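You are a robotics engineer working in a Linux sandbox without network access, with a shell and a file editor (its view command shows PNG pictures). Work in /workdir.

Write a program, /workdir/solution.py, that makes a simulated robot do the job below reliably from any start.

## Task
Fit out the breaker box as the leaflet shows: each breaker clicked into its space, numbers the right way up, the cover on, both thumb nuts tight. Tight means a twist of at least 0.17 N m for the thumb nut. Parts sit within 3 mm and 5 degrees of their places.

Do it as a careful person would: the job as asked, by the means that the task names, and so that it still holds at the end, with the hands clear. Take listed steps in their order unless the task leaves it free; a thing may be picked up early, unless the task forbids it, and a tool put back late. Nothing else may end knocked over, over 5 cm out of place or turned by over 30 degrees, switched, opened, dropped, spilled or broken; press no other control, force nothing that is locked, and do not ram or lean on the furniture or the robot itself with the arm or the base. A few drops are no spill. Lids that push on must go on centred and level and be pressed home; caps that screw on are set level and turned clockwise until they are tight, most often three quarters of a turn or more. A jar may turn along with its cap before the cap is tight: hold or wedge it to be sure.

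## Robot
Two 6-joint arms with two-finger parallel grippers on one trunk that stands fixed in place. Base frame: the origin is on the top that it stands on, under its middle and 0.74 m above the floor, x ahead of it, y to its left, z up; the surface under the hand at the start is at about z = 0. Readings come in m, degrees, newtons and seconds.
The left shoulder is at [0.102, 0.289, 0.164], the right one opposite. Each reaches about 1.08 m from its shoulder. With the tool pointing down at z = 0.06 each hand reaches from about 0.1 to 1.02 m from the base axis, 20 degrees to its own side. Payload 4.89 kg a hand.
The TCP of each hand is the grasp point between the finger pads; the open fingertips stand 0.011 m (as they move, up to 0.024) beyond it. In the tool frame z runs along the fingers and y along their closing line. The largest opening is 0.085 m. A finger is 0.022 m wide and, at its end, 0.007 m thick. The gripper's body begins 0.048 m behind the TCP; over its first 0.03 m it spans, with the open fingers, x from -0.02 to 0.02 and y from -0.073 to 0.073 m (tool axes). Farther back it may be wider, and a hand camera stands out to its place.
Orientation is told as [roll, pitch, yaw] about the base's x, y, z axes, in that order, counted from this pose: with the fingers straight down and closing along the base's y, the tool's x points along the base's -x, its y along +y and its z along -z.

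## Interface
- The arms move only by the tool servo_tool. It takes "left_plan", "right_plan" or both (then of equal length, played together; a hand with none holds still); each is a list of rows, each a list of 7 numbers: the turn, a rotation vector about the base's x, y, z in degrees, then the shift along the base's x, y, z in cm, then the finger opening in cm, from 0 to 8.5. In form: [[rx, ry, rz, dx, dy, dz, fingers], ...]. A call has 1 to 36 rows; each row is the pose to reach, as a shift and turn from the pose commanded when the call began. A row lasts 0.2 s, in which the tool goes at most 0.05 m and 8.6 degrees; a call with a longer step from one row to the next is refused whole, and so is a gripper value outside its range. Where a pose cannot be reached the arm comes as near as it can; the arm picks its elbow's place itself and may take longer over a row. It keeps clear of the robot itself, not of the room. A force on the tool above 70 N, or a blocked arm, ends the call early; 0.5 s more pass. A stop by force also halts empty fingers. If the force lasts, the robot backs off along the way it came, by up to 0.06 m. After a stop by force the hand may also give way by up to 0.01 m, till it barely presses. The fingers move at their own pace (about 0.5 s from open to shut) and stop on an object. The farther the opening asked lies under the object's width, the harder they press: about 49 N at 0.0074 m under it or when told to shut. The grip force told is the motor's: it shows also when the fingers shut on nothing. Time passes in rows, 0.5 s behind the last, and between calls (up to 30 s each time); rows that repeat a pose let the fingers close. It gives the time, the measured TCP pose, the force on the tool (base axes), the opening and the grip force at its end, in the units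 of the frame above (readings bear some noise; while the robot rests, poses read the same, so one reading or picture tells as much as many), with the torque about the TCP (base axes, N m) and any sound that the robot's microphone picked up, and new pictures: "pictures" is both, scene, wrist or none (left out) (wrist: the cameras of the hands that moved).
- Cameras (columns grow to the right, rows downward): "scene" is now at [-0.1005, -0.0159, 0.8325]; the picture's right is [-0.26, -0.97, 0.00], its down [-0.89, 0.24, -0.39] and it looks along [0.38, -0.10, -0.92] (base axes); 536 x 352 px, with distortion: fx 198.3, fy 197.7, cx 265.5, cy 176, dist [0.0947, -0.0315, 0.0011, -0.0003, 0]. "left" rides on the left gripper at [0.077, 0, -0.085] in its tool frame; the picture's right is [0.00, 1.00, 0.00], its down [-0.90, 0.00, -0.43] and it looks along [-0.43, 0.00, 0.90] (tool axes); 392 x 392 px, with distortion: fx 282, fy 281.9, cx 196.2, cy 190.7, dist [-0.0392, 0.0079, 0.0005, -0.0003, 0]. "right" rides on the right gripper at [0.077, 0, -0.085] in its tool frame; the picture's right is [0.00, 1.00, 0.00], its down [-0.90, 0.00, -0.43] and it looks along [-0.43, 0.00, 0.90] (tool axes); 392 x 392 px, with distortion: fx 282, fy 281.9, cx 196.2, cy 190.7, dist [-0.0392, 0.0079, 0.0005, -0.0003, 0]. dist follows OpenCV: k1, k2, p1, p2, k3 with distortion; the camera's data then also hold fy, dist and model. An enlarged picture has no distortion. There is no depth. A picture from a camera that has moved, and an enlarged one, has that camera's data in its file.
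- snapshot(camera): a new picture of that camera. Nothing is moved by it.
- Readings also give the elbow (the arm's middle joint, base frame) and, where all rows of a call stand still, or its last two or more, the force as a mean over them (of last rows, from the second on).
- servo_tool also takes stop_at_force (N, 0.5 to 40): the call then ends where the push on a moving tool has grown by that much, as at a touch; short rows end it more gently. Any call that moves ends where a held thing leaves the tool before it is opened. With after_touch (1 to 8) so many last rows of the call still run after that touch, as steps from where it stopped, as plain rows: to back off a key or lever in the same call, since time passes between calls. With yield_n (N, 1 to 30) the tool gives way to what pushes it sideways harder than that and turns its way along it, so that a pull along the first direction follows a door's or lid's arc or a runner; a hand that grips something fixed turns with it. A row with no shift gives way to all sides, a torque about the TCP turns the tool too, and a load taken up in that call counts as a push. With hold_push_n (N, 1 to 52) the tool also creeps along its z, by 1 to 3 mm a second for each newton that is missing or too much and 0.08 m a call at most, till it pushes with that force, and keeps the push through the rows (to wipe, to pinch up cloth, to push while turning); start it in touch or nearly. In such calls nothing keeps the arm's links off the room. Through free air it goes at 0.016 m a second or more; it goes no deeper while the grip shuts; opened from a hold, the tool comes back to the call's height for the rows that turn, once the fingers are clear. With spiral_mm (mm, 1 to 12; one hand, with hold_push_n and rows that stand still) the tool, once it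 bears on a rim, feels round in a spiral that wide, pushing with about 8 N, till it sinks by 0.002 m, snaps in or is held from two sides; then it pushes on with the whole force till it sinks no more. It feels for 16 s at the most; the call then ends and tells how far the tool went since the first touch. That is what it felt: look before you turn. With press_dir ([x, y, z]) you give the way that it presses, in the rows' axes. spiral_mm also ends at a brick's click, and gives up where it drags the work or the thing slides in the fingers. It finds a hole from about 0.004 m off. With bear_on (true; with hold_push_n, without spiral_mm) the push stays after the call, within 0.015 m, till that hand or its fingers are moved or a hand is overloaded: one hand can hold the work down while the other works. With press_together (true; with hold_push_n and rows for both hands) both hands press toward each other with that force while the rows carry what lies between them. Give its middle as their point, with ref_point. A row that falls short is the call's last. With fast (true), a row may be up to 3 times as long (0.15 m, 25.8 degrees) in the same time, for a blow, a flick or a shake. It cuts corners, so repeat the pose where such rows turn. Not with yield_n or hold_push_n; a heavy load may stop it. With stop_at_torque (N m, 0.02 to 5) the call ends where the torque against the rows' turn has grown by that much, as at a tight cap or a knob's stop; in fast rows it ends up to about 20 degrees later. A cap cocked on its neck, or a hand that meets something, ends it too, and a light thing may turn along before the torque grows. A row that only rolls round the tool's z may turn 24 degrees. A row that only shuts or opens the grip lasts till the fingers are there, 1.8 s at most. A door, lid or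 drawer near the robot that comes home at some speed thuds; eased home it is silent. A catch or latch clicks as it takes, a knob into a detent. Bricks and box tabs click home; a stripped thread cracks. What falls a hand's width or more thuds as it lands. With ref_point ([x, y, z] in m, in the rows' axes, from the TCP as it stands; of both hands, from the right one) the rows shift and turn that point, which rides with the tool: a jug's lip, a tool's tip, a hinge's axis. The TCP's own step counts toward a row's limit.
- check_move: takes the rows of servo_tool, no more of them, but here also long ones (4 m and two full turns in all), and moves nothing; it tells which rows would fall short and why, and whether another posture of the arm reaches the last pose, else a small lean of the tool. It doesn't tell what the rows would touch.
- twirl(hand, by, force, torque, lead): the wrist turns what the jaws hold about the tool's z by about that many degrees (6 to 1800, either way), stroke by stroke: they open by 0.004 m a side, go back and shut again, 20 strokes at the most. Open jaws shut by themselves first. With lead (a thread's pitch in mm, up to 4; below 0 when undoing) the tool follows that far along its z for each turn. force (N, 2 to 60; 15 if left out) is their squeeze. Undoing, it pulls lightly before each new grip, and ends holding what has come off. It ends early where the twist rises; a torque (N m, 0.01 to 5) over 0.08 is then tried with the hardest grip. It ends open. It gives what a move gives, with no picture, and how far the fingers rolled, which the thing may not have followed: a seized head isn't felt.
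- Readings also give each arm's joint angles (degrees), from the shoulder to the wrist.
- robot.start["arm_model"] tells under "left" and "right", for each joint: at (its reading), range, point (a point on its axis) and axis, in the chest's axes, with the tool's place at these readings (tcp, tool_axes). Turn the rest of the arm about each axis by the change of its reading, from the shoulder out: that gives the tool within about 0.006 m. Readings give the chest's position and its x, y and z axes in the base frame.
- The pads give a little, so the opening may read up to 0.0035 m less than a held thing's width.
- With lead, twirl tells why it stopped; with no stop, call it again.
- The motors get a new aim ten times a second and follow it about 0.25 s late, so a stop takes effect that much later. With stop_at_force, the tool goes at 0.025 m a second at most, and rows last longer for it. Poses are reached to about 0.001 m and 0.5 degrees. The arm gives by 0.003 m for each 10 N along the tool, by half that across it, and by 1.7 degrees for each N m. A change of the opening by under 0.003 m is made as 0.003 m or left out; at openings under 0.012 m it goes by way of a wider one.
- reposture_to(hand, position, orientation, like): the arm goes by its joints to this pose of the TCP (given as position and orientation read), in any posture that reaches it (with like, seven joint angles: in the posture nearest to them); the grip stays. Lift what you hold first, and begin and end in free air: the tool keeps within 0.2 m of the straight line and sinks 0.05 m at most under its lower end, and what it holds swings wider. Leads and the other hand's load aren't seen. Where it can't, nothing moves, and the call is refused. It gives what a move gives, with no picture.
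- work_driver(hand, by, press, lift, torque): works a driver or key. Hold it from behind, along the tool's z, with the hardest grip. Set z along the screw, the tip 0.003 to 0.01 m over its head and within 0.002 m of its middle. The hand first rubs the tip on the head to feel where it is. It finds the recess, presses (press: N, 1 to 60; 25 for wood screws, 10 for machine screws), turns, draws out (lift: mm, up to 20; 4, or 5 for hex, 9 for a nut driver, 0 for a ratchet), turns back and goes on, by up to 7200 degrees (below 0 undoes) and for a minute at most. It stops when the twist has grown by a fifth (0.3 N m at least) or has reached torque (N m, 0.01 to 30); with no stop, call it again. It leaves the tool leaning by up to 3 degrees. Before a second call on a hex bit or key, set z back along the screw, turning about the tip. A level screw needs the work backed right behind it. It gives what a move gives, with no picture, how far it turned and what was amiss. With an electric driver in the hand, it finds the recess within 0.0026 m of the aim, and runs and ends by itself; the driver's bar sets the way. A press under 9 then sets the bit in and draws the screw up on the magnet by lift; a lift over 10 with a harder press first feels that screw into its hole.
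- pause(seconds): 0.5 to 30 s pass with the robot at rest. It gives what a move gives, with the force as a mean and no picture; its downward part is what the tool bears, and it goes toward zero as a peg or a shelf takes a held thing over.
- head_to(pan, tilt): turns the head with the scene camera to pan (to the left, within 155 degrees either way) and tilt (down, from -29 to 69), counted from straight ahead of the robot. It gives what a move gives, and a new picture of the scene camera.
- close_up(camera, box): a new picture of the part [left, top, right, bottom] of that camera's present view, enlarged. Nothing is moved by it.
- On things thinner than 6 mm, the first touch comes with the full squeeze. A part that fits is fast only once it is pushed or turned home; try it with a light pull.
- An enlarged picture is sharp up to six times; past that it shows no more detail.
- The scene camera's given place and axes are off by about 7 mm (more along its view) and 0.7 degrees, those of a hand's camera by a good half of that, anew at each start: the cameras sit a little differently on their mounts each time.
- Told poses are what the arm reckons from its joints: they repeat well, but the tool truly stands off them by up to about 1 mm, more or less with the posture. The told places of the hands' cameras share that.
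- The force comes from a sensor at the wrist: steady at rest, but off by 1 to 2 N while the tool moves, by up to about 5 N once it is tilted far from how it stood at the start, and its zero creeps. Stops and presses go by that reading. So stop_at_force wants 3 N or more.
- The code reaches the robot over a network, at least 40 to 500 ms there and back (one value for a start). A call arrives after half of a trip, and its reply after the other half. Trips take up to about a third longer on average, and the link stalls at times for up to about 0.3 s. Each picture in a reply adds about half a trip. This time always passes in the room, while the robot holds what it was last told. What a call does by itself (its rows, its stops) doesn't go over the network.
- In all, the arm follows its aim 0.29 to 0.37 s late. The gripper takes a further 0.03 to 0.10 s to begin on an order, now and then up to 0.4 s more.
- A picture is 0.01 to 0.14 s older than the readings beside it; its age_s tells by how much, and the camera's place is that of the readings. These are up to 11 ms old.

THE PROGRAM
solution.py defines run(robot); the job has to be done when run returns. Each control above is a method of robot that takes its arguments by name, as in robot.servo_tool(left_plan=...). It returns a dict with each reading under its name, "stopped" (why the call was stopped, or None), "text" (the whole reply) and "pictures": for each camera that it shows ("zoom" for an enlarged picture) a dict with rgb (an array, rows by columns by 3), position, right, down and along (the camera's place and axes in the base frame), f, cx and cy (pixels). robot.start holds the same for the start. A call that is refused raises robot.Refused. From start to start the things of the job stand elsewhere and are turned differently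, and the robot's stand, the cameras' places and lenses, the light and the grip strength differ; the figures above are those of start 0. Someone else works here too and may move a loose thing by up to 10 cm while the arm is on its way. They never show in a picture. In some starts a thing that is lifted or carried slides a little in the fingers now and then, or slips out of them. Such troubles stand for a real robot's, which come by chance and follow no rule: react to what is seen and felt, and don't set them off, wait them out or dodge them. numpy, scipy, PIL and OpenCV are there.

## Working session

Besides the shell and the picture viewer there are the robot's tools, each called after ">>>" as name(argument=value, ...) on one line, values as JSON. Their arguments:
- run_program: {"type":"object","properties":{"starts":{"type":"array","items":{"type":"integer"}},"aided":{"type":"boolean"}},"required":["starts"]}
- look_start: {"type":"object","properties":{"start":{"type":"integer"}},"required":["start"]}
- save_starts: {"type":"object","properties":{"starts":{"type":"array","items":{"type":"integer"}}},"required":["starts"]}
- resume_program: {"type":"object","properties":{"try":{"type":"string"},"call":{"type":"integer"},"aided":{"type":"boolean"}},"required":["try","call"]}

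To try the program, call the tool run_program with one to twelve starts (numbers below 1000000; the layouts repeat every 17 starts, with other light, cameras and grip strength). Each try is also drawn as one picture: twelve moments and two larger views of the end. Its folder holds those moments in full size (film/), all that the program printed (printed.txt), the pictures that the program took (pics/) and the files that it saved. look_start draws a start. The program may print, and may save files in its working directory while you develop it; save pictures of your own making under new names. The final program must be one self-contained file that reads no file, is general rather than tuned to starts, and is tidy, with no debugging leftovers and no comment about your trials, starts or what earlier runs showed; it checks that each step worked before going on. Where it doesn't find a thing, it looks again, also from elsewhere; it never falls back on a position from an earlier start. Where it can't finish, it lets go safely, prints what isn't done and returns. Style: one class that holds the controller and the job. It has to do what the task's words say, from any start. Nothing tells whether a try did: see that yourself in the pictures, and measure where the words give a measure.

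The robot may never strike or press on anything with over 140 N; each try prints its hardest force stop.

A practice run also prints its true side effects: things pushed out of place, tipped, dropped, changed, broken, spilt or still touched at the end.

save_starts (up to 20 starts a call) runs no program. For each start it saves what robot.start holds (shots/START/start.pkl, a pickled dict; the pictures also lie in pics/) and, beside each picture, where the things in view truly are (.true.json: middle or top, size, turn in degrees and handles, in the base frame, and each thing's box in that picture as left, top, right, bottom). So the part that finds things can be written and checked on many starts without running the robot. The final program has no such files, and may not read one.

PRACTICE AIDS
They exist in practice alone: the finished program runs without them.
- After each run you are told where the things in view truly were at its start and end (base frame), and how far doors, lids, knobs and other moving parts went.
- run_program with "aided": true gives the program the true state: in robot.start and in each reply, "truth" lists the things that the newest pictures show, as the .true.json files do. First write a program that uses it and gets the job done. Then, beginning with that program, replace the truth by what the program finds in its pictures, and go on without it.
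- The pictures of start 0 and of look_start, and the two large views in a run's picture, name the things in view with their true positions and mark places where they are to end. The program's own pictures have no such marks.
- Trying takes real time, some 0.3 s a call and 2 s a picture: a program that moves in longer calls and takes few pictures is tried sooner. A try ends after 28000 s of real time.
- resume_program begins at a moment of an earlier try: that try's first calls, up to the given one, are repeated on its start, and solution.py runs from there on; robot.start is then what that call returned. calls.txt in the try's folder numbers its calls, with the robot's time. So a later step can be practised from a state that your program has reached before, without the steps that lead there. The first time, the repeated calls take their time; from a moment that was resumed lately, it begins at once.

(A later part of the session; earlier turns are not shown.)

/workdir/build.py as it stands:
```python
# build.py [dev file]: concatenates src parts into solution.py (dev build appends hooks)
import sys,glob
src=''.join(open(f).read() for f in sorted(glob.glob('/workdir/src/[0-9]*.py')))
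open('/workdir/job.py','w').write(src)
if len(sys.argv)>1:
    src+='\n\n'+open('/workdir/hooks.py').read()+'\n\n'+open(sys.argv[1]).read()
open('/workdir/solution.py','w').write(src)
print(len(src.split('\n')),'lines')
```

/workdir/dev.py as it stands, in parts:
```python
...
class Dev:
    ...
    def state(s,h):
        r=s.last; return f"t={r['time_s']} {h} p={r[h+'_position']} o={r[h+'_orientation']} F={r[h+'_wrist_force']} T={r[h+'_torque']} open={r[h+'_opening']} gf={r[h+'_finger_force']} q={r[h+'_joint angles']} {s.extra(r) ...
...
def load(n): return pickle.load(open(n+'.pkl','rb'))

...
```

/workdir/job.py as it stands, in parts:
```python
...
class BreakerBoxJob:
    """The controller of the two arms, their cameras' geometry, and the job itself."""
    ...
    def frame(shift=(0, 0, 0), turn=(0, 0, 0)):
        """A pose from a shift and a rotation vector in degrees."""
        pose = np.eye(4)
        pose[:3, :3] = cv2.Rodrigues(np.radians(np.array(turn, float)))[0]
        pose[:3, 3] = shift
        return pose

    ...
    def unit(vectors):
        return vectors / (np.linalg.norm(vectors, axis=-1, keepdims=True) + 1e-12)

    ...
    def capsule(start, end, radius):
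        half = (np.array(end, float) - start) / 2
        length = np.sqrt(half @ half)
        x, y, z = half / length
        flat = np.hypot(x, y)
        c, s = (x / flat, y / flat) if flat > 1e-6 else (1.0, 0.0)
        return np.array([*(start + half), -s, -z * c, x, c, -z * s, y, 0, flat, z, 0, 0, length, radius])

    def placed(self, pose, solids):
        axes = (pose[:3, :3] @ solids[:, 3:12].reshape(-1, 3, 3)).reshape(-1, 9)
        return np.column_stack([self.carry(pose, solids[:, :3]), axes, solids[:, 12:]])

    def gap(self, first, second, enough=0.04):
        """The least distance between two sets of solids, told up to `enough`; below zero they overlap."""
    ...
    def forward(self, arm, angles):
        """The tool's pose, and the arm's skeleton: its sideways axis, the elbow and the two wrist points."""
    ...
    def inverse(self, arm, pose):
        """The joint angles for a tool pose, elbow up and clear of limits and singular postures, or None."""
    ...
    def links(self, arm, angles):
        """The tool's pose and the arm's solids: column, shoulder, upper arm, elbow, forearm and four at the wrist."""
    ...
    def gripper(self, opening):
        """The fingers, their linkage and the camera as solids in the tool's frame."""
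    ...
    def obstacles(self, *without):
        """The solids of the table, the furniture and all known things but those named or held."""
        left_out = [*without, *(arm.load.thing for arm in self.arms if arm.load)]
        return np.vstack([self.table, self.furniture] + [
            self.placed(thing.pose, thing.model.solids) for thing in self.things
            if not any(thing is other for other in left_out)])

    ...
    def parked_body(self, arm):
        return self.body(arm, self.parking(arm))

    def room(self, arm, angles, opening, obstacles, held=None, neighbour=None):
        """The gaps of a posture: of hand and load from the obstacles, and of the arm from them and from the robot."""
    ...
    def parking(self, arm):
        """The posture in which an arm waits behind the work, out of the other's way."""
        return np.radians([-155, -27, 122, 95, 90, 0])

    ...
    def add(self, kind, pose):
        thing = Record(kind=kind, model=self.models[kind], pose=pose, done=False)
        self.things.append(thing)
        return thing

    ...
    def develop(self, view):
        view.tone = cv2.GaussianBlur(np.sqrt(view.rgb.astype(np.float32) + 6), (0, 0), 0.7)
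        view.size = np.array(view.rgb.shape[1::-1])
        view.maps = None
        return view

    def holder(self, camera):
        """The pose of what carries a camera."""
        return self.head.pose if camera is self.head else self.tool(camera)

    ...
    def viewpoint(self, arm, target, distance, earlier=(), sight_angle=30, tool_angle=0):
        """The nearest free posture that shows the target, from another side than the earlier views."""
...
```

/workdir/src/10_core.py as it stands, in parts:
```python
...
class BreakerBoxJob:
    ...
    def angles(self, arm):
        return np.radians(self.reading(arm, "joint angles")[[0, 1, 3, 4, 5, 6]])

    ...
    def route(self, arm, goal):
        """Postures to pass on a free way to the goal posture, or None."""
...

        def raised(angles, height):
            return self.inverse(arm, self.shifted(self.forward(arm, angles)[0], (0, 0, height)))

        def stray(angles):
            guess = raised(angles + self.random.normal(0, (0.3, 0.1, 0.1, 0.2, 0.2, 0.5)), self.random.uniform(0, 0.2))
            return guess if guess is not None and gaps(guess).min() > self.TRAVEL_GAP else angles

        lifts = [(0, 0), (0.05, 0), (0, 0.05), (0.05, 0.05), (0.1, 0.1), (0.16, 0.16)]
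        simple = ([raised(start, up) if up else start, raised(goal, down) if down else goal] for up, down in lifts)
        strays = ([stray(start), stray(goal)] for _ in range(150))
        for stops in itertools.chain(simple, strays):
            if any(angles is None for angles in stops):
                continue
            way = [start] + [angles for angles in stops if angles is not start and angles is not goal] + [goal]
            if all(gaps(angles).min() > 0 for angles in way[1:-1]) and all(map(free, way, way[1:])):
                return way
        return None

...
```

View /workdir/tmp/m.png

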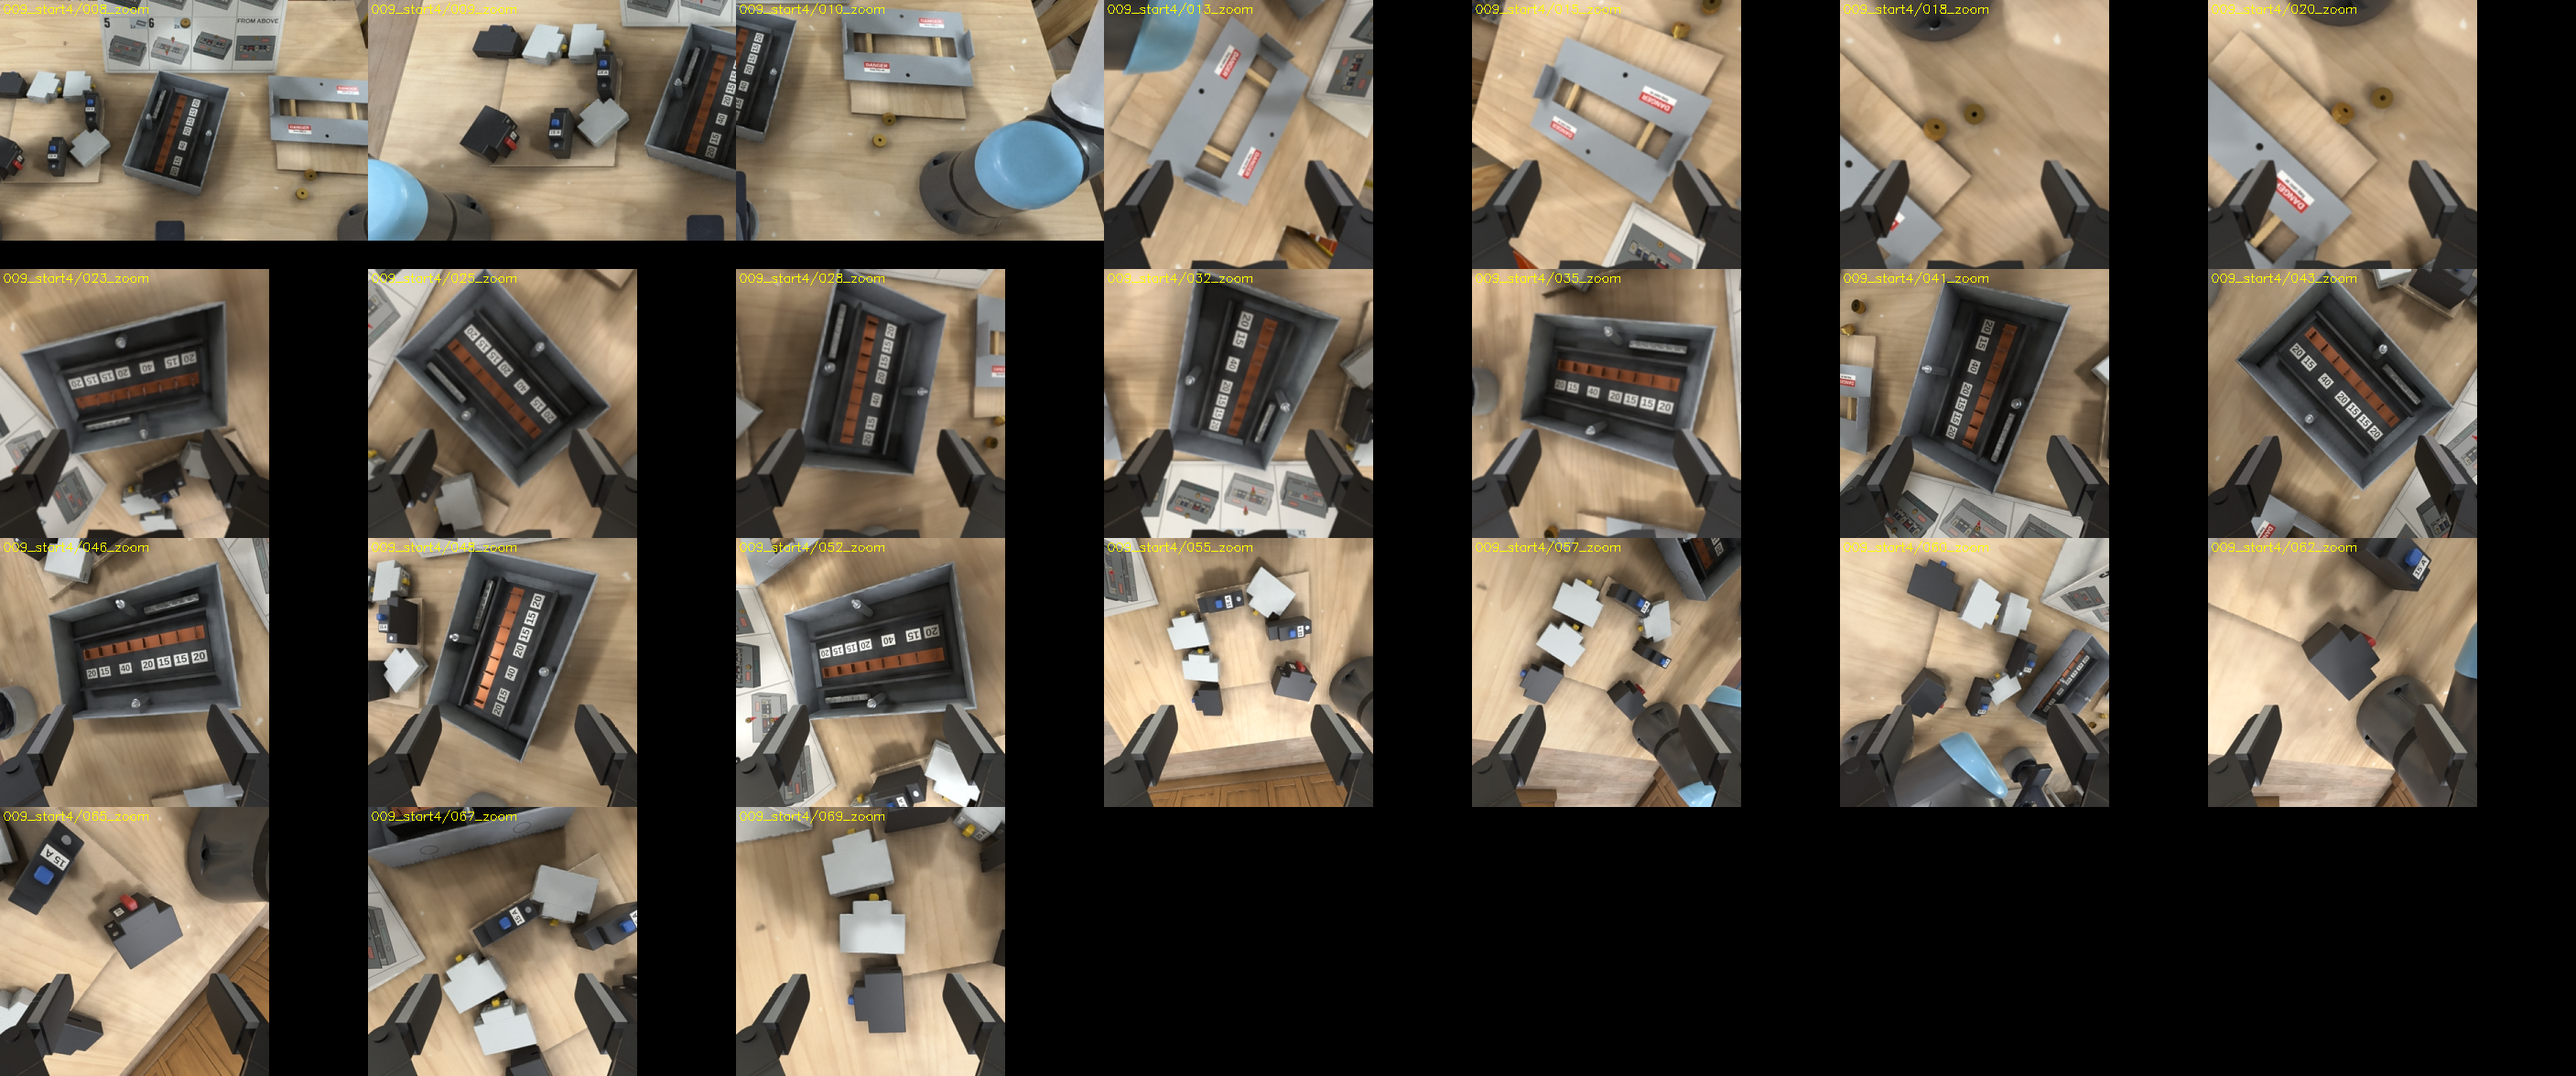

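```bash
cd /workdir; cat > off.py <<'E'
import pickle,numpy as np,time,glob,cv2,importlib,sys
from job import *
np.set_printoptions(precision=3,suppress=True,linewidth=200)
def mk(start=0):
    class R: pass
    R.start=pickle.load(open(f'/workdir/shots/{start%17}/start.pkl','rb'))
    j=BreakerBoxJob(R); j.state=dict(j.state)
    for a in j.arms: setq(j,a,j.parking(a))
    return j
def setq(j,a,q,opening=0.085):
    T=j.forward(a,q)[0]; d=np.degrees(q)
    j.state[a.name+'_joint angles']=[d[0],d[1],0,*d[2:]]; j.state[a.name+'_position']=T[:3,3]
    j.state[a.name+'_orientation']=Rotation.from_matrix((T@j.TOOL_DOWN)[:3,:3]).as_euler('xyz',degrees=True); a.aim=T; j.state[a.name+'_opening']=opening
def view(j,run,i,mount=False):
    d=pickle.load(open(f'{run}/v{i:03d}.pkl','rb'))
    cam={'left':j.arms[0],'right':j.arms[1],'scene':j.head}[d['camera']]
    if mount: cam.mount=d['mount']
    v=Record(camera=cam,holder=d['holder'],focal=d['focal'],centre=d['centre'],rgb=d['rgb'],robot=d['robot'],truth=d['truth'],id=i,things=d['things'])
    return j.develop(v)
E
python - <<'E'
from off import *
j=mk(8); a=j.arms[0]; ob=j.obstacles(); nb=j.parked_body(j.arms[1])
for target,distance in (((0.22,0.2,0.03),0.38),((0.27,0.21,0.04),0.23),((0.104,0.294,0.03),0.23)):
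  target=np.array(target); print(target)
  for tilt in itertools.product((0,20,-20),(0,22),[0]):
    s=''
    for yaw in range(0,360,20):
        pose = j.frame(turn=(0, 0, yaw)) @ j.frame(turn=tilt) @ j.TOOL_DOWN
        eye=pose@a.mount; sight=j.unit(eye[:3,:3]@(0,-0.08,1)); pose[:3,3]=target-distance*sight-eye[:3,3]
        q=j.inverse(a,pose)
        if q is None: s+='   . '; continue
        g=j.room(a,q,0.085,ob,neighbour=nb)
        beam = j.capsule(target - 0.05 * sight, target - (distance - 0.05) * sight, 0.015)[None]
        b=j.gap(beam,np.vstack([j.mast,nb,j.links(a,q)[1][:5]]))
        s+='%4d%s'%(min(g)*1000,'b' if b<0 else ' ')
    print(tilt,s)
p,l=j.links(a,j.parking(a)); hand=j.placed(p,j.gripper(0.085))
print(j.gap(hand,l[3:5],0.2),j.gap(l[8:],l[3:5],0.2))
E
```

```text
[0.22 0.2  0.03]
(0, 0, 0)   40   40   40   40   40   40   40   40    .   40   40   40   40   40   40   40   40   40 
(0, 22, 0)   40   40   40   40   40    .    .    .   40   40   40   40   40   40   40   40   40   40 
(20, 0, 0)   40   40   40   40   40   40   40   40   40   40    .    .    .    .   40   40   40   40 
(20, 22, 0)   40   40   40   40   40   40   40  -49    .    .    .   40   29   34   40   40   40   40 
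(-20, 0, 0)    .    .    .   40   40   40    .   40   40   40   40   40   40   40   40   40   40   -7b
(-20, 22, 0)   40   35b   .    .    .    .    .   40   40   40   40   40   40   40   40   40   40   40 
[0.27 0.21 0.04]
(0, 0, 0)   40   40   40   40   40   40   40   40    .   40   40   40   40   40   40   40   40   40 
(0, 22, 0)   40   40   40   40   40   17   10   40    .   40   40   40   40   40   40   40   40   40 
(20, 0, 0)   40   40   40   40   40   40   40   40   40   40    .   30   40   40   40   40   40   40 
(20, 22, 0)   40   40   40   40   40   40   40   12    .    .    .   40   34   29   35   40   40   40 
(-20, 0, 0)   25    3   26   40   40   40   40    .   40   40   40   40   40   40   40   40   40   40 
(-20, 22, 0)   40   40   34  -40    .    .   24    .   40   40   40   40   40   40   40   40   40   40 
[0.104 0.294 0.03 ]
(0, 0, 0)    .    .    .    .    .    .    .    .    .    .    .    .    .    .    .    .    .    . 
(0, 22, 0)    9b -27b   .    .    .    .    .    .    .    .    2   20   35   40   40   40   40   32b
(20, 0, 0)   40   40   30   13   -9  -41b -52b   .    .    .    .    .    .    .  -14b  -1   20   34 
(20, 22, 0)   40   38    6  -34b -63b   .    .    .    .    .    .   -7   11   40   40   40   40   40 
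(-20, 0, 0)    .    .    .    .    .   30    .   40   40   40   40   29   10  -16  -50b -49b   .    . 
(-20, 22, 0)  -52b   .    .    .    .    .    .    3   24   40   40   40   40   40   40   23   -7b -48b
0.1152309088352163 0.10709582635240941
```

```bash
cd /workdir; python - <<'E'
from off import *
j=mk(8); a=j.arms[0]
v=view(j,'runs/009_start8',18)
for k,p,d in v.things: j.add(k,p)
setq(j,a,j.inverse(a,v.holder))
P=np.array([t.pose[:3,3] for t in j.things if t.kind=='double']); T=(P.min(0)+P.max(0))/2; T[2]=0.03
print(T, j.viewpoint(a,T,0.38,[v]), j.viewpoint(a,T,0.38,[]))
eye=v.holder@a.mount; print(eye, j.unit(T-eye[:3,3]))
E
sed -n '/def viewpoint/,/def look/p' job.py | head -16
```

```text
[0.216 0.197 0.03 ] None [ 0.859 -0.311  1.925  1.364  1.865 -0.849]
[[ 0.985 -0.175 -0.012  0.215]
 [-0.175 -0.982 -0.065  0.19 ]
 [-0.     0.066 -0.998  0.411]
 [ 0.     0.     0.     1.   ]] [ 0.005  0.017 -1.   ]
    def viewpoint(self, arm, target, distance, earlier=(), sight_angle=30, tool_angle=0):
        """The nearest free posture that shows the target, from another side than the earlier views."""
        now, obstacles, neighbour = self.angles(arm), self.obstacles(), self.parked_body(self.other(arm))
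        choices = []
        for yaw, tilt in itertools.product(range(0, 360, 20), itertools.product((0, 20, -20), (0, 22), [0])):
            pose = self.frame(turn=(0, 0, yaw)) @ self.frame(turn=tilt) @ self.TOOL_DOWN
            eye = pose @ arm.mount
            sight = self.unit(eye[:3, :3] @ (0, -0.08, 1))
            pose[:3, 3] = target - distance * sight - eye[:3, 3]
            fresh = all(sight @ self.unit(target - (view.holder @ view.camera.mount)[:3, 3])
                        < np.cos(np.radians(sight_angle)) and self.apart(pose, view.holder)[1] > tool_angle
                        for view in earlier)
            angles = self.inverse(arm, pose) if fresh else None
            if angles is not None:
                choices.append((np.linalg.norm(angles - now) + 2 * sight[2], angles, sight))
        for _, angles, sight in sorted(choices, key=lambda choice: choice[0]):
```

```bash
cd /workdir; python - <<'E'
s=open('/workdir/src/10_core.py').read()
old=s[s.index("        lifts = [(0, 0), (0.05, 0)"):s.index("            if any(angles is None for angles in stops):")]
new='''        tucked = self.parking(arm) * [0, 1, 1, 1, 1, 1]
        lifts = [(0, 0), (0.05, 0), (0, 0.05), (0.05, 0.05), (0.12, 0.12)]
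        simple = ([raised(start, up) if up else start, *middle, raised(goal, down) if down else goal]
                  for middle in ([], [tucked]) for up, down in lifts)
        strays = ([stray(start), *[tucked][:attempt % 2], stray(goal)] for attempt in range(150))
        for stops in itertools.chain(simple, strays):
'''
s=s.replace(old,new)
open('/workdir/src/10_core.py','w').write(s)
s=open('/workdir/src/30_look.py').read()
s=s.replace("itertools.product((0, 20, -20), (0, 22), [0])","itertools.product((0, 25, -25), (-10, 3, 22), [0])")
s=s.replace("choices.append((np.linalg.norm(angles - now) + 2 * sight[2], angles, sight))","""lean = np.degrees(np.arccos(-sight[2]))
                choices.append((np.linalg.norm(angles - now) + abs(lean - 24) / 30, angles, sight))""")
open('/workdir/src/30_look.py','w').write(s)
E
python build.py tmp/t_data.py; python - <<'E'
from off import *
j=mk(0); a=j.arms[1]
v=view(j,'runs/009_start0',13)
for k,p,d in v.things: j.add(k,p)
setq(j,a,j.inverse(a,v.holder)); print(np.degrees(j.angles(a)))
t=time.time(); w=j.route(a,j.parking(a)); print(np.degrees(w) if w else w,time.time()-t)
E
```

```text
643 lines
[ 50.423  13.922  95.486  82.448 103.295 -66.607]
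[[  50.423   13.922   95.486   82.448  103.295  -66.607]
 [  -0.     -27.     122.      95.      90.       0.   ]
 [-155.     -27.     122.      95.      90.       0.   ]] 0.06611394882202148
```

>>> run_program(starts=[0,1,2,3,5,6,7,9,10,11,12,13], aided=true)

```text
start 0: the program ran to its end; ended at 100 s after 60 calls; force stops 0; side effects: none; picture: runs/010_start0/film.png
truly, at the start (base frame, m): breaker box middle [0.256, -0.09, 0.034], turned -87.0 degrees; slotted steel cover middle [0.298, -0.455, 0.036], turned -95.0 degrees; ground-fault breaker middle [0.156, 0.144, 0.044], turned -93.0 degrees; single breaker middle [0.343, 0.349, 0.017], turned 55.0 degrees; double breaker middle [0.156, 0.287, 0.034], turned 166.0 degrees; ground-fault breaker middle [0.285, 0.269, 0.021], turned 39.0 degrees; single breaker middle [0.341, 0.132, 0.018], turned -3.0 degrees; single breaker middle [0.132, 0.212, 0.021], turned 140.0 degrees; ground-fault breaker middle [0.269, 0.189, 0.044], turned -93.0 degrees; thumb nut middle [0.122, -0.283, 0.008], turned 161.0 degrees; leaflet middle [0.51, -0.1, 0.133], turned -90.0 degrees
truly, at the end (base frame, m): breaker box middle [0.256, -0.09, 0.034], turned -87.0 degrees; slotted steel cover middle [0.298, -0.455, 0.036], turned -95.0 degrees; ground-fault breaker middle [0.156, 0.144, 0.044], turned -93.0 degrees; single breaker middle [0.343, 0.349, 0.017], turned 55.0 degrees; double breaker middle [0.156, 0.287, 0.034], turned 166.0 degrees; ground-fault breaker middle [0.285, 0.269, 0.021], turned 39.0 degrees; single breaker middle [0.341, 0.132, 0.018], turned -3.0 degrees; single breaker middle [0.132, 0.212, 0.021], turned 140.0 degrees; ground-fault breaker middle [0.269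, 0.189, 0.044], turned -93.0 degrees; thumb nut middle [0.122, -0.283, 0.008], turned 161.0 degrees; thumb nut middle [0.013, -0.298, 0.008], turned 171.0 degrees; breaker board middle [0.215, 0.221, 0.005], turned -93.0 degrees; leaflet middle [0.51, -0.1, 0.133], turned -90.0 degrees

start 1: the program ran to its end; ended at 107 s after 62 calls; force stops 0; side effects: none; picture: runs/010_start1/film.png
truly, at the start (base frame, m): breaker box middle [0.262, -0.005, 0.034], turned 38.0 degrees; slotted steel cover middle [0.334, -0.343, 0.036], turned -85.0 degrees; ground-fault breaker middle [0.199, 0.206, 0.021], turned -108.0 degrees; ground-fault breaker middle [0.366, 0.389, 0.021], turned 84.0 degrees; single breaker middle [0.34, 0.224, 0.044], turned -90.0 degrees; single breaker middle [0.207, 0.291, 0.021], turned 120.0 degrees; ground-fault breaker middle [0.427, 0.296, 0.017], turned 0.0 degrees; thumb nut middle [0.022, -0.204, 0.008], turned 52.0 degrees; thumb nut middle [0.2, -0.424, 0.017], turned 146.0 degrees; leaflet middle [0.56, 0.0, 0.133], turned -90.0 degrees; breaker board middle [0.285, 0.31, 0.005], turned -90.0 degrees
truly, at the end (base frame, m): breaker box middle [0.262, -0.005, 0.034], turned 38.0 degrees; slotted steel cover middle [0.334, -0.343, 0.036], turned -85.0 degrees; ground-fault breaker middle [0.199, 0.206, 0.021], turned -108.0 degrees; single breaker middle [0.309, 0.437, 0.018], turned 95.0 degrees; double breaker middle [0.223, 0.441, 0.026], turned 90.0 degrees; ground-fault breaker middle [0.366, 0.389, 0.021], turned 84.0 degrees; single breaker middle [0.34, 0.224, 0.044], turned -90.0 degrees; single breaker middle [0.207, 0.291, 0.021], turned 120.0 degrees; ground-fault breaker middle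 [0.427, 0.296, 0.017], turned 0.0 degrees; thumb nut middle [0.022, -0.204, 0.008], turned 52.0 degrees; thumb nut middle [0.2, -0.424, 0.017], turned 146.0 degrees; breaker board middle [0.285, 0.31, 0.005], turned -90.0 degrees; leaflet middle [0.56, 0.0, 0.133], turned -90.0 degrees

start 2: the program ran to its end; ended at 114 s after 62 calls; force stops 0; side effects: none; picture: runs/010_start2/film.png
truly, at the start (base frame, m): breaker box middle [0.278, -0.056, 0.034], turned -153.0 degrees; slotted steel cover middle [0.342, -0.345, 0.036], turned -92.0 degrees; ground-fault breaker middle [0.23, 0.18, 0.044], turned -90.0 degrees; single breaker middle [0.413, 0.404, 0.012], turned -73.0 degrees; double breaker middle [0.255, 0.348, 0.034], turned 90.0 degrees; ground-fault breaker middle [0.362, 0.281, 0.021], turned -72.0 degrees; single breaker middle [0.316, 0.138, 0.019], turned -90.0 degrees; single breaker middle [0.24, 0.255, 0.021], turned 106.0 degrees; ground-fault breaker middle [0.34, 0.231, 0.044], turned -90.0 degrees; thumb nut middle [0.15, -0.249, 0.008], turned 6.0 degrees; thumb nut middle [0.198, -0.41, 0.017], turned 160.0 degrees; leaflet middle [0.546, 0.0, 0.133], turned -90.0 degrees; breaker board middle [0.285, 0.26, 0.005], turned -90.0 degrees; cover board middle [0.312, -0.344, 0.012], turned -92.0 degrees; work light cord middle [0.819, -0.436, 0.052]
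truly, at the end (base frame, m): breaker box middle [0.278, -0.056, 0.034], turned -153.0 degrees; slotted steel cover middle [0.342, -0.345, 0.036], turned -92.0 degrees; ground-fault breaker middle [0.23, 0.18, 0.044], turned -90.0 degrees; single breaker middle [0.413, 0.404, 0.012], turned -73.0 degrees; double breaker middle [0.255, 0.348, 0.034], turned 90.0 degrees; ground-fault breaker middle [0.362, 0.281, 0.021], turned -72.0 degrees; single breaker middle [0.316, 0.138, 0.019], turned -90.0 degrees; single breaker middle [0.24, 0.255, 0.021], turned 106.0 degrees; ground-fault breaker middle [0.34, 0.231, 0.044], turned -90.0 degrees; thumb nut middle [0.15, -0.249, 0.008], turned 6.0 degrees; thumb nut middle [0.198, -0.41, 0.017], turned 160.0 degrees; breaker board middle [0.285, 0.26, 0.005], turned -90.0 degrees; leaflet middle [0.546, 0.0, 0.133], turned -90.0 degrees

start 3: the program ran to its end; ended at 95 s after 62 calls; force stops 0; side effects: none; picture: runs/010_start3/film.png
truly, at the start (base frame, m): breaker box middle [0.264, -0.023, 0.034], turned 144.0 degrees; slotted steel cover middle [0.331, -0.344, 0.036], turned -101.0 degrees; ground-fault breaker middle [0.24, 0.171, 0.044], turned -84.0 degrees; single breaker middle [0.331, 0.348, 0.044], turned -84.0 degrees; ground-fault breaker middle [0.337, 0.291, 0.044], turned -84.0 degrees; single breaker middle [0.384, 0.172, 0.021], turned -74.0 degrees; single breaker middle [0.233, 0.232, 0.044], turned -84.0 degrees; ground-fault breaker middle [0.344, 0.234, 0.044], turned -84.0 degrees; thumb nut middle [0.211, -0.225, 0.017], turned 149.0 degrees; thumb nut middle [0.199, -0.342, 0.017], turned -32.0 degrees; leaflet middle [0.56, -0.05, 0.133], turned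 -90.0 degrees; cover board middle [0.302, -0.338, 0.012], turned -101.0 degrees; breaker board middle [0.286, 0.257, 0.005], turned -84.0 degrees; work light cord middle [0.819, -0.436, 0.052]
truly, at the end (base frame, m): breaker box middle [0.264, -0.023, 0.034], turned 144.0 degrees; slotted steel cover middle [0.331, -0.344, 0.036], turned -101.0 degrees; ground-fault breaker middle [0.24, 0.171, 0.044], turned -84.0 degrees; single breaker middle [0.331, 0.348, 0.044], turned -84.0 degrees; double breaker middle [0.14, 0.298, 0.029], turned -174.0 degrees; ground-fault breaker middle [0.337, 0.291, 0.044], turned -84.0 degrees; single breaker middle [0.384, 0.172, 0.021], turned -74.0 degrees; single breaker middle [0.233, 0.232, 0.044], turned -84.0 degrees; ground-fault breaker middle [0.344, 0.234, 0.044], turned -84.0 degrees; thumb nut middle [0.211, -0.225, 0.017], turned 149.0 degrees; thumb nut middle [0.199, -0.342, 0.017], turned -32.0 degrees; breaker board middle [0.286, 0.257, 0.005], turned -84.0 degrees; leaflet middle [0.56, -0.05, 0.133], turned -90.0 degrees

start 5: the program ran to its end; ended at 132 s after 62 calls; force stops 0; side effects: none; picture: runs/010_start5/film.png
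truly, at the start (base frame, m): breaker box middle [0.306, -0.058, 0.034], turned -122.0 degrees; slotted steel cover middle [0.335, -0.382, 0.036], turned -80.0 degrees; ground-fault breaker middle [0.219, 0.157, 0.021], turned -96.0 degrees; single breaker middle [0.342, 0.373, 0.018], turned 84.0 degrees; ground-fault breaker middle [0.331, 0.277, 0.044], turned -96.0 degrees; single breaker middle [0.343, 0.149, 0.021], turned -110.0 degrees; single breaker middle [0.216, 0.243, 0.044], turned -96.0 degrees; ground-fault breaker middle [0.324, 0.22, 0.044], turned -96.0 degrees; thumb nut middle [0.197, -0.31, 0.017], turned -129.0 degrees; thumb nut middle [0.09, -0.221, 0.008], turned -146.0 degrees; leaflet middle [0.56, -0.05, 0.133], turned -90.0 degrees; breaker board middle [0.273, 0.255, 0.005], turned -96.0 degrees
truly, at the end (base frame, m): breaker box middle [0.306, -0.058, 0.034], turned -122.0 degrees; slotted steel cover middle [0.335, -0.382, 0.036], turned -80.0 degrees; ground-fault breaker middle [0.219, 0.157, 0.021], turned -96.0 degrees; single breaker middle [0.342, 0.373, 0.018], turned 84.0 degrees; double breaker middle [0.184, 0.348, 0.034], turned 157.0 degrees; ground-fault breaker middle [0.331, 0.277, 0.044], turned -96.0 degrees; single breaker middle [0.343, 0.149, 0.021], turned -110.0 degrees; single breaker middle [0.216, 0.243, 0.044], turned -96.0 degrees; ground-fault breaker middle [0.324, 0.22, 0.044], turned -96.0 degrees; thumb nut middle [0.197, -0.31, 0.017], turned -129.0 degrees; thumb nut middle [0.09, -0.221, 0.008], turned -146.0 degrees; breaker board middle [0.273, 0.255, 0.005], turned -96.0 degrees; leaflet middle [0.56, -0.05, 0.133], turned -90.0 degrees

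start 6: the program ran to its end; ended at 130 s after 63 calls; force stops 0; side effects: none; picture: runs/010_start6/film.png
truly, at the start (base frame, m): breaker box middle [0.287, -0.083, 0.034], turned -9.0 degrees; slotted steel cover middle [0.332, -0.356, 0.036], turned -87.0 degrees; ground-fault breaker middle [0.249, 0.133, 0.017], turned -90.0 degrees; single breaker middle [0.347, 0.394, 0.017], turned 90.0 degrees; double breaker middle [0.205, 0.339, 0.034], turned 134.0 degrees; ground-fault breaker middle [0.426, 0.31, 0.012], turned -39.0 degrees; single breaker middle [0.423, 0.17, 0.013], turned -1.0 degrees; single breaker middle [0.202, 0.256, 0.021], turned -180.0 degrees; ground-fault breaker middle [0.374, 0.219, 0.021], turned 90.0 degrees; thumb nut middle [0.106, -0.271, 0.008], turned 89.0 degrees; leaflet middle [0.56, -0.05, 0.133], turned -90.0 degrees; breaker board middle [0.285, 0.26, 0.005], turned -90.0 degrees
truly, at the end (base frame, m): breaker box middle [0.287, -0.083, 0.034], turned -9.0 degrees; slotted steel cover middle [0.332, -0.356, 0.036], turned -87.0 degrees; ground-fault breaker middle [0.249, 0.133, 0.017], turned -90.0 degrees; single breaker middle [0.347, 0.394, 0.017], turned 90.0 degrees; double breaker middle [0.205, 0.339, 0.034], turned 134.0 degrees; ground-fault breaker middle [0.426, 0.31, 0.012], turned -39.0 degrees; single breaker middle [0.423, 0.17, 0.013], turned -1.0 degrees; single breaker middle [0.202, 0.256, 0.021], turned -180.0 degrees; ground-fault breaker middle [0.374, 0.219, 0.021], turned 90.0 degrees; thumb nut middle [0.042, -0.299, 0.008], turned 34.0 degrees; thumb nut middle [0.106, -0.271, 0.008], turned 89.0 degrees; breaker board middle [0.285, 0.26, 0.005],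 turned -90.0 degrees; leaflet middle [0.56, -0.05, 0.133], turned -90.0 degrees

start 7: the program ran to its end; ended at 104 s after 62 calls; force stops 0; side effects: none; picture: runs/010_start7/film.png
truly, at the start (base frame, m): breaker box middle [0.266, -0.07, 0.034], turned 31.0 degrees; slotted steel cover middle [0.348, -0.375, 0.036], turned -90.0 degrees; ground-fault breaker middle [0.244, 0.146, 0.018], turned -92.0 degrees; single breaker middle [0.354, 0.375, 0.021], turned 84.0 degrees; ground-fault breaker middle [0.329, 0.303, 0.044], turned -88.0 degrees; single breaker middle [0.351, 0.174, 0.021], turned -44.0 degrees; single breaker middle [0.224, 0.264, 0.021], turned -2.0 degrees; ground-fault breaker middle [0.332, 0.245, 0.044], turned -88.0 degrees; thumb nut middle [0.159, -0.256, 0.008], turned -131.0 degrees; thumb nut middle [0.097, -0.281, 0.008], turned 133.0 degrees; leaflet middle [0.551, 0.014, 0.133], turned -90.0 degrees
truly, at the end (base frame, m): breaker box middle [0.266, -0.07, 0.034], turned 31.0 degrees; slotted steel cover middle [0.348, -0.375, 0.036], turned -90.0 degrees; ground-fault breaker middle [0.244, 0.146, 0.018], turned -92.0 degrees; single breaker middle [0.354, 0.375, 0.021], turned 84.0 degrees; double breaker middle [0.201, 0.407, 0.03], turned 92.0 degrees; ground-fault breaker middle [0.329, 0.303, 0.044], turned -88.0 degrees; single breaker middle [0.351, 0.174, 0.021], turned -44.0 degrees; single breaker middle [0.224, 0.264, 0.021], turned -2.0 degrees; ground-fault breaker middle [0.332, 0.245, 0.044], turned -88.0 degrees; thumb nut middle [0.159, -0.256, 0.008], turned -131.0 degrees; thumb nut middle [0.097, -0.281, 0.008], turned 133.0 degrees; breaker board middle [0.275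, 0.272, 0.005], turned -88.0 degrees; leaflet middle [0.551, 0.014, 0.133], turned -90.0 degrees

start 9: the program ran to its end; ended at 107 s after 61 calls; force stops 0; side effects: none; picture: runs/010_start9/film.png
truly, at the start (base frame, m): breaker box middle [0.278, -0.032, 0.034], turned -26.0 degrees; slotted steel cover middle [0.325, -0.404, 0.036], turned -93.0 degrees; ground-fault breaker middle [0.244, 0.197, 0.044], turned -85.0 degrees; single breaker middle [0.372, 0.372, 0.021], turned 43.0 degrees; double breaker middle [0.228, 0.338, 0.034], turned 63.0 degrees; ground-fault breaker middle [0.344, 0.315, 0.044], turned -85.0 degrees; single breaker middle [0.432, 0.251, 0.016], turned 5.0 degrees; single breaker middle [0.238, 0.258, 0.044], turned -85.0 degrees; ground-fault breaker middle [0.349, 0.257, 0.044], turned -85.0 degrees; thumb nut middle [0.186, -0.293, 0.017], turned -32.0 degrees; thumb nut middle [0.076, -0.291, 0.008], turned -39.0 degrees; leaflet middle [0.554, -0.073, 0.133], turned -91.0 degrees; breaker board middle [0.292, 0.281, 0.005], turned -85.0 degrees
truly, at the end (base frame, m): breaker box middle [0.278, -0.032, 0.034], turned -26.0 degrees; slotted steel cover middle [0.325, -0.404, 0.036], turned -93.0 degrees; ground-fault breaker middle [0.244, 0.197, 0.044], turned -85.0 degrees; single breaker middle [0.372, 0.372, 0.021], turned 43.0 degrees; double breaker middle [0.228, 0.338, 0.034], turned 63.0 degrees; ground-fault breaker middle [0.344, 0.315, 0.044], turned -85.0 degrees; single breaker middle [0.432, 0.251, 0.016], turned 5.0 degrees; single breaker middle [0.238, 0.258, 0.044], turned -85.0 degrees; ground-fault breaker middle [0.349, 0.257, 0.044], turned -85.0 degrees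; thumb nut middle [0.186, -0.293, 0.017], turned -32.0 degrees; thumb nut middle [0.076, -0.291, 0.008], turned -39.0 degrees; breaker board middle [0.292, 0.281, 0.005], turned -85.0 degrees; leaflet middle [0.554, -0.073, 0.133], turned -91.0 degrees

start 10: the program ran to its end; ended at 103 s after 61 calls; force stops 0; side effects: none; picture: runs/010_start10/film.png
truly, at the start (base frame, m): breaker box middle [0.291, -0.021, 0.034], turned -162.0 degrees; slotted steel cover middle [0.332, -0.284, 0.036], turned -91.0 degrees; ground-fault breaker middle [0.244, 0.175, 0.021], turned -142.0 degrees; single breaker middle [0.33, 0.396, 0.017], turned 90.0 degrees; double breaker middle [0.201, 0.32, 0.034], turned 165.0 degrees; ground-fault breaker middle [0.341, 0.263, 0.021], turned -85.0 degrees; single breaker middle [0.386, 0.166, 0.021], turned -53.0 degrees; single breaker middle [0.23, 0.242, 0.044], turned -90.0 degrees; ground-fault breaker middle [0.418, 0.243, 0.013], turned -3.0 degrees; thumb nut middle [0.114, -0.248, 0.008], turned 177.0 degrees; leaflet middle [0.56, -0.05, 0.133], turned -90.0 degrees
truly, at the end (base frame, m): breaker box middle [0.291, -0.021, 0.034], turned -162.0 degrees; slotted steel cover middle [0.332, -0.284, 0.036], turned -91.0 degrees; ground-fault breaker middle [0.244, 0.175, 0.021], turned -142.0 degrees; single breaker middle [0.33, 0.396, 0.017], turned 90.0 degrees; double breaker middle [0.201, 0.32, 0.034], turned 165.0 degrees; ground-fault breaker middle [0.341, 0.263, 0.021], turned -85.0 degrees; single breaker middle [0.386, 0.166, 0.021], turned -53.0 degrees; single breaker middle [0.23, 0.242, 0.044], turned -90.0 degrees; ground-fault breaker middle [0.418, 0.243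, 0.013], turned -3.0 degrees; thumb nut middle [0.114, -0.248, 0.008], turned 177.0 degrees; thumb nut middle [0.051, -0.274, 0.008], turned 3.0 degrees; breaker board middle [0.285, 0.26, 0.005], turned -90.0 degrees; leaflet middle [0.56, -0.05, 0.133], turned -90.0 degrees

start 11: the program crashed; ended at 14 s after 5 calls; force stops 0; side effects: none; picture: runs/010_start11/film.png
truly, at the start (base frame, m): breaker box middle [0.272, -0.022, 0.034], turned -167.0 degrees; slotted steel cover middle [0.336, -0.356, 0.036], turned -103.0 degrees; ground-fault breaker middle [0.241, 0.187, 0.044], turned -93.0 degrees; single breaker middle [0.409, 0.39, 0.018], turned 87.0 degrees; double breaker middle [0.218, 0.392, 0.032], turned 107.0 degrees; ground-fault breaker middle [0.357, 0.29, 0.044], turned -93.0 degrees; single breaker middle [0.371, 0.164, 0.021], turned -83.0 degrees; single breaker middle [0.244, 0.249, 0.044], turned -93.0 degrees; ground-fault breaker middle [0.424, 0.217, 0.018], turned -3.0 degrees; thumb nut middle [0.007, -0.266, 0.008], turned -26.0 degrees; cover board middle [0.307, -0.349, 0.012], turned -103.0 degrees; breaker board middle [0.3, 0.264, 0.005], turned -93.0 degrees
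truly, at the end (base frame, m): breaker box middle [0.272, -0.022, 0.034], turned -167.0 degrees; slotted steel cover middle [0.336, -0.356, 0.036], turned -103.0 degrees; ground-fault breaker middle [0.241, 0.187, 0.044], turned -93.0 degrees; single breaker middle [0.409, 0.39, 0.018], turned 87.0 degrees; double breaker middle [0.218, 0.392, 0.032], turned 107.0 degrees; ground-fault breaker middle [0.357, 0.29, 0.044], turned -93.0 degrees; single breaker middle [0.371, 0.164, 0.021], turned -83.0 degrees; single breaker middle [0.244, 0.249, 0.044], turned -93.0 degrees; ground-fault breaker middle [0.424, 0.217, 0.018], turned -3.0 degrees; thumb nut middle [0.007, -0.266, 0.008], turned -26.0 degrees; thumb nut middle [0.201, -0.395, 0.017], turned -163.0 degrees
Traceback (most recent call last):
  File "solution.py", line 623, in run
    lf=[t for t in robot.start['truth'] if t['name']=='leaflet'][0]
       ~~~~~~~~~~~~~~~~~~~~~~~~~~~~~~~~~~~~~~~~~~~~~~~~~~~~~~~~~^^^
IndexError: list index out of range

start 12: the program ran to its end; ended at 123 s after 62 calls; force stops 0; side effects: none; picture: runs/010_start12/film.png
truly, at the start (base frame, m): breaker box middle [0.271, -0.056, 0.034], turned 162.0 degrees; slotted steel cover middle [0.324, -0.387, 0.036], turned -83.0 degrees; ground-fault breaker middle [0.239, 0.178, 0.044], turned -84.0 degrees; single breaker middle [0.288, 0.37, 0.021], turned 96.0 degrees; ground-fault breaker middle [0.337, 0.299, 0.044], turned -84.0 degrees; single breaker middle [0.334, 0.166, 0.021], turned -86.0 degrees; single breaker middle [0.233, 0.24, 0.044], turned -84.0 degrees; ground-fault breaker middle [0.343, 0.241, 0.044], turned -84.0 degrees; thumb nut middle [0.15, -0.231, 0.008],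 turned 57.0 degrees; thumb nut middle [0.044, -0.231, 0.008], turned -119.0 degrees; leaflet middle [0.544, -0.053, 0.133], turned -90.0 degrees; cover board middle [0.294, -0.391, 0.012], turned -83.0 degrees; work light cord middle [0.819, -0.436, 0.052]
truly, at the end (base frame, m): breaker box middle [0.271, -0.056, 0.034], turned 162.0 degrees; slotted steel cover middle [0.324, -0.387, 0.036], turned -83.0 degrees; ground-fault breaker middle [0.239, 0.178, 0.044], turned -84.0 degrees; single breaker middle [0.288, 0.37, 0.021], turned 96.0 degrees; double breaker middle [0.151, 0.304, 0.03], turned -174.0 degrees; ground-fault breaker middle [0.337, 0.299, 0.044], turned -84.0 degrees; single breaker middle [0.334, 0.166, 0.021], turned -86.0 degrees; single breaker middle [0.233, 0.24, 0.044], turned -84.0 degrees; ground-fault breaker middle [0.343, 0.241, 0.044], turned -84.0 degrees; thumb nut middle [0.15, -0.231, 0.008], turned 57.0 degrees; thumb nut middle [0.044, -0.231, 0.008], turned -119.0 degrees; breaker board middle [0.286, 0.264, 0.005], turned -84.0 degrees; leaflet middle [0.544, -0.053, 0.133], turned -90.0 degrees

start 13: the program ran to its end; ended at 102 s after 61 calls; force stops 0; side effects: none; picture: runs/010_start13/film.png
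truly, at the start (base frame, m): breaker box middle [0.313, 0.043, 0.034], turned 5.0 degrees; slotted steel cover middle [0.343, -0.291, 0.036], turned -91.0 degrees; ground-fault breaker middle [0.23, 0.18, 0.044], turned -90.0 degrees; single breaker middle [0.403, 0.387, 0.018], turned 43.0 degrees; double breaker middle [0.236, 0.393, 0.03], turned 90.0 degrees; ground-fault breaker middle [0.417, 0.271, 0.018], turned 0.0 degrees; single breaker middle [0.34, 0.174, 0.044], turned -90.0 degrees; single breaker middle [0.23, 0.242, 0.044], turned -90.0 degrees; ground-fault breaker middle [0.34, 0.231, 0.044], turned -90.0 degrees; thumb nut middle [0.123, -0.221, 0.008], turned -31.0 degrees; thumb nut middle [0.221, -0.232, 0.017], turned -8.0 degrees; leaflet middle [0.56, -0.05, 0.133], turned -90.0 degrees; breaker board middle [0.285, 0.26, 0.005], turned -90.0 degrees
truly, at the end (base frame, m): breaker box middle [0.313, 0.043, 0.034], turned 5.0 degrees; slotted steel cover middle [0.343, -0.291, 0.036], turned -91.0 degrees; ground-fault breaker middle [0.23, 0.18, 0.044], turned -90.0 degrees; single breaker middle [0.403, 0.387, 0.018], turned 43.0 degrees; double breaker middle [0.236, 0.393, 0.03], turned 90.0 degrees; ground-fault breaker middle [0.417, 0.271, 0.018], turned 0.0 degrees; single breaker middle [0.34, 0.174, 0.044], turned -90.0 degrees; single breaker middle [0.23, 0.242, 0.044], turned -90.0 degrees; ground-fault breaker middle [0.34, 0.231, 0.044], turned -90.0 degrees; thumb nut middle [0.123, -0.221, 0.008], turned -31.0 degrees; thumb nut middle [0.221, -0.232, 0.017], turned -8.0 degrees; breaker board middle [0.285, 0.26, 0.005], turned -90.0 degrees; leaflet middle [0.56, -0.05, 0.133], turned -90.0 degrees
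```

```bash
cd /workdir; for d in runs/010*; do echo $d $(cut -d']' -f1 $d/log.txt | sed 's/ right//; s/ left//' | tr '\n' ' '); done
```

```text
runs/010_start0 cover [4, 5 nut [6, 7 nut [8, 9 box [10, 11, 12, 13, 14 box [15, 16, 17, 18, 19 survey [20, 21, 22 brk [23, 24 brk [25, 26 brk [27, 28
runs/010_start1 cover [4, 5 nut [6, 7 nut [8, 9 box [10, 11, 12, 13, 14 box [15, 16, 17, 18, 19 survey [20, 21, 22 brk [23, 24 brk [25, 26 brk [27, 28
runs/010_start10 cover [4, 5 nut [6, 7 nut [8, 9 box [10, 11, 12, 13, 14 box [15, 16, 17, 18, 19 survey [20, 21, 22 brk [23, 24 brk [25, 26 brk [27, 28
runs/010_start11
runs/010_start12 cover [4, 5 nut [6, 7 nut [8, 9 box [10, 11, 12, 13, 14 box [15, 16, 17, 18, 19 survey [20, 21, 22 brk [23, 24 brk [25, 26 brk [27, 28
runs/010_start13 cover [4, 5 nut [6, 7 nut [8, 9 box [10, 11, 12, 13, 14 box [15, 16, 17, 18, 19 survey [20, 21, 22 brk [23, 24 brk [25, 26 brk [27, 28
runs/010_start2 cover [4, 5 nut [6, 7 nut [8, 9 box [10, 11, 12, 13, 14 box [15, 16, 17, 18, 19 survey [20, 21, 22 brk [23, 24 brk [25, 26 brk [27, 28
runs/010_start3 cover [4, 5 nut [6, 7 nut [8, 9 box [10, 11, 12, 13, 14 box [15, 16, 17, 18, 19 survey [20, 21, 22 brk [23, 24 brk [25, 26 brk [27, 28
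runs/010_start5 cover [4, 5 nut [6, 7 nut [8, 9 box [10, 11, 12, 13, 14 box [15, 16, 17, 18, 19 survey [20, 21, 22 brk [23, 24 brk [25, 26 brk [27, 28
runs/010_start6 cover [4, 5 nut [6, 7 nut [8, 9 box [10, 11, 12, 13, 14 box [15, 16, 17, 18, 19 survey [20, 21, 22 brk [23, 24 brk [25, 26 brk [27, 28
runs/010_start7 cover [4, 5 nut [6, 7 nut [8, 9 box [10, 11, 12, 13, 14 box [15, 16, 17, 18, 19 survey [20, 21, 22 brk [23, 24 brk [25, 26 brk [27, 28
runs/010_start9 cover [4, 5 nut [6, 7 nut [8, 9 box [10, 11, 12, 13, 14 box [15, 16, 17, 18, 19 survey [20, 21, 22 brk [23, 24 brk [25, 26 brk [27, 28
```

```bash
cd /workdir; cat > tmp/mv.py <<'E'
import sys,pickle,cv2,numpy as np
def tile(ims,cols,out,sc=1):
    h=max(i.shape[0] for i in ims);w=max(i.shape[1] for i in ims)
    ims=[cv2.copyMakeBorder(i,0,h-i.shape[0],0,w-i.shape[1],0) for i in ims]
    while len(ims)%cols: ims.append(ims[0]*0)
    m=np.vstack([np.hstack(ims[i:i+cols]) for i in range(0,len(ims),cols)])
    cv2.imwrite(out,cv2.resize(m,None,fx=sc,fy=sc,interpolation=cv2.INTER_AREA if sc<1 else cv2.INTER_CUBIC))
E
python - <<'E'
import sys; sys.path.insert(0,'tmp')
from mv import *
ims=[]
for s in (0,1,2,3,5,6,7,9,10,12,13):
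    for i in (20,23,6):
        im=pickle.load(open(f'runs/010_start{s}/v{i:03d}.pkl','rb'))['rgb'][:,:,::-1].copy(); cv2.putText(im,f'{s}/{i}',(3,14),0,0.5,(0,255,255)); ims.append(im)
tile(ims,9,'tmp/m.png',0.6)
E
```

```text
(no output)
```

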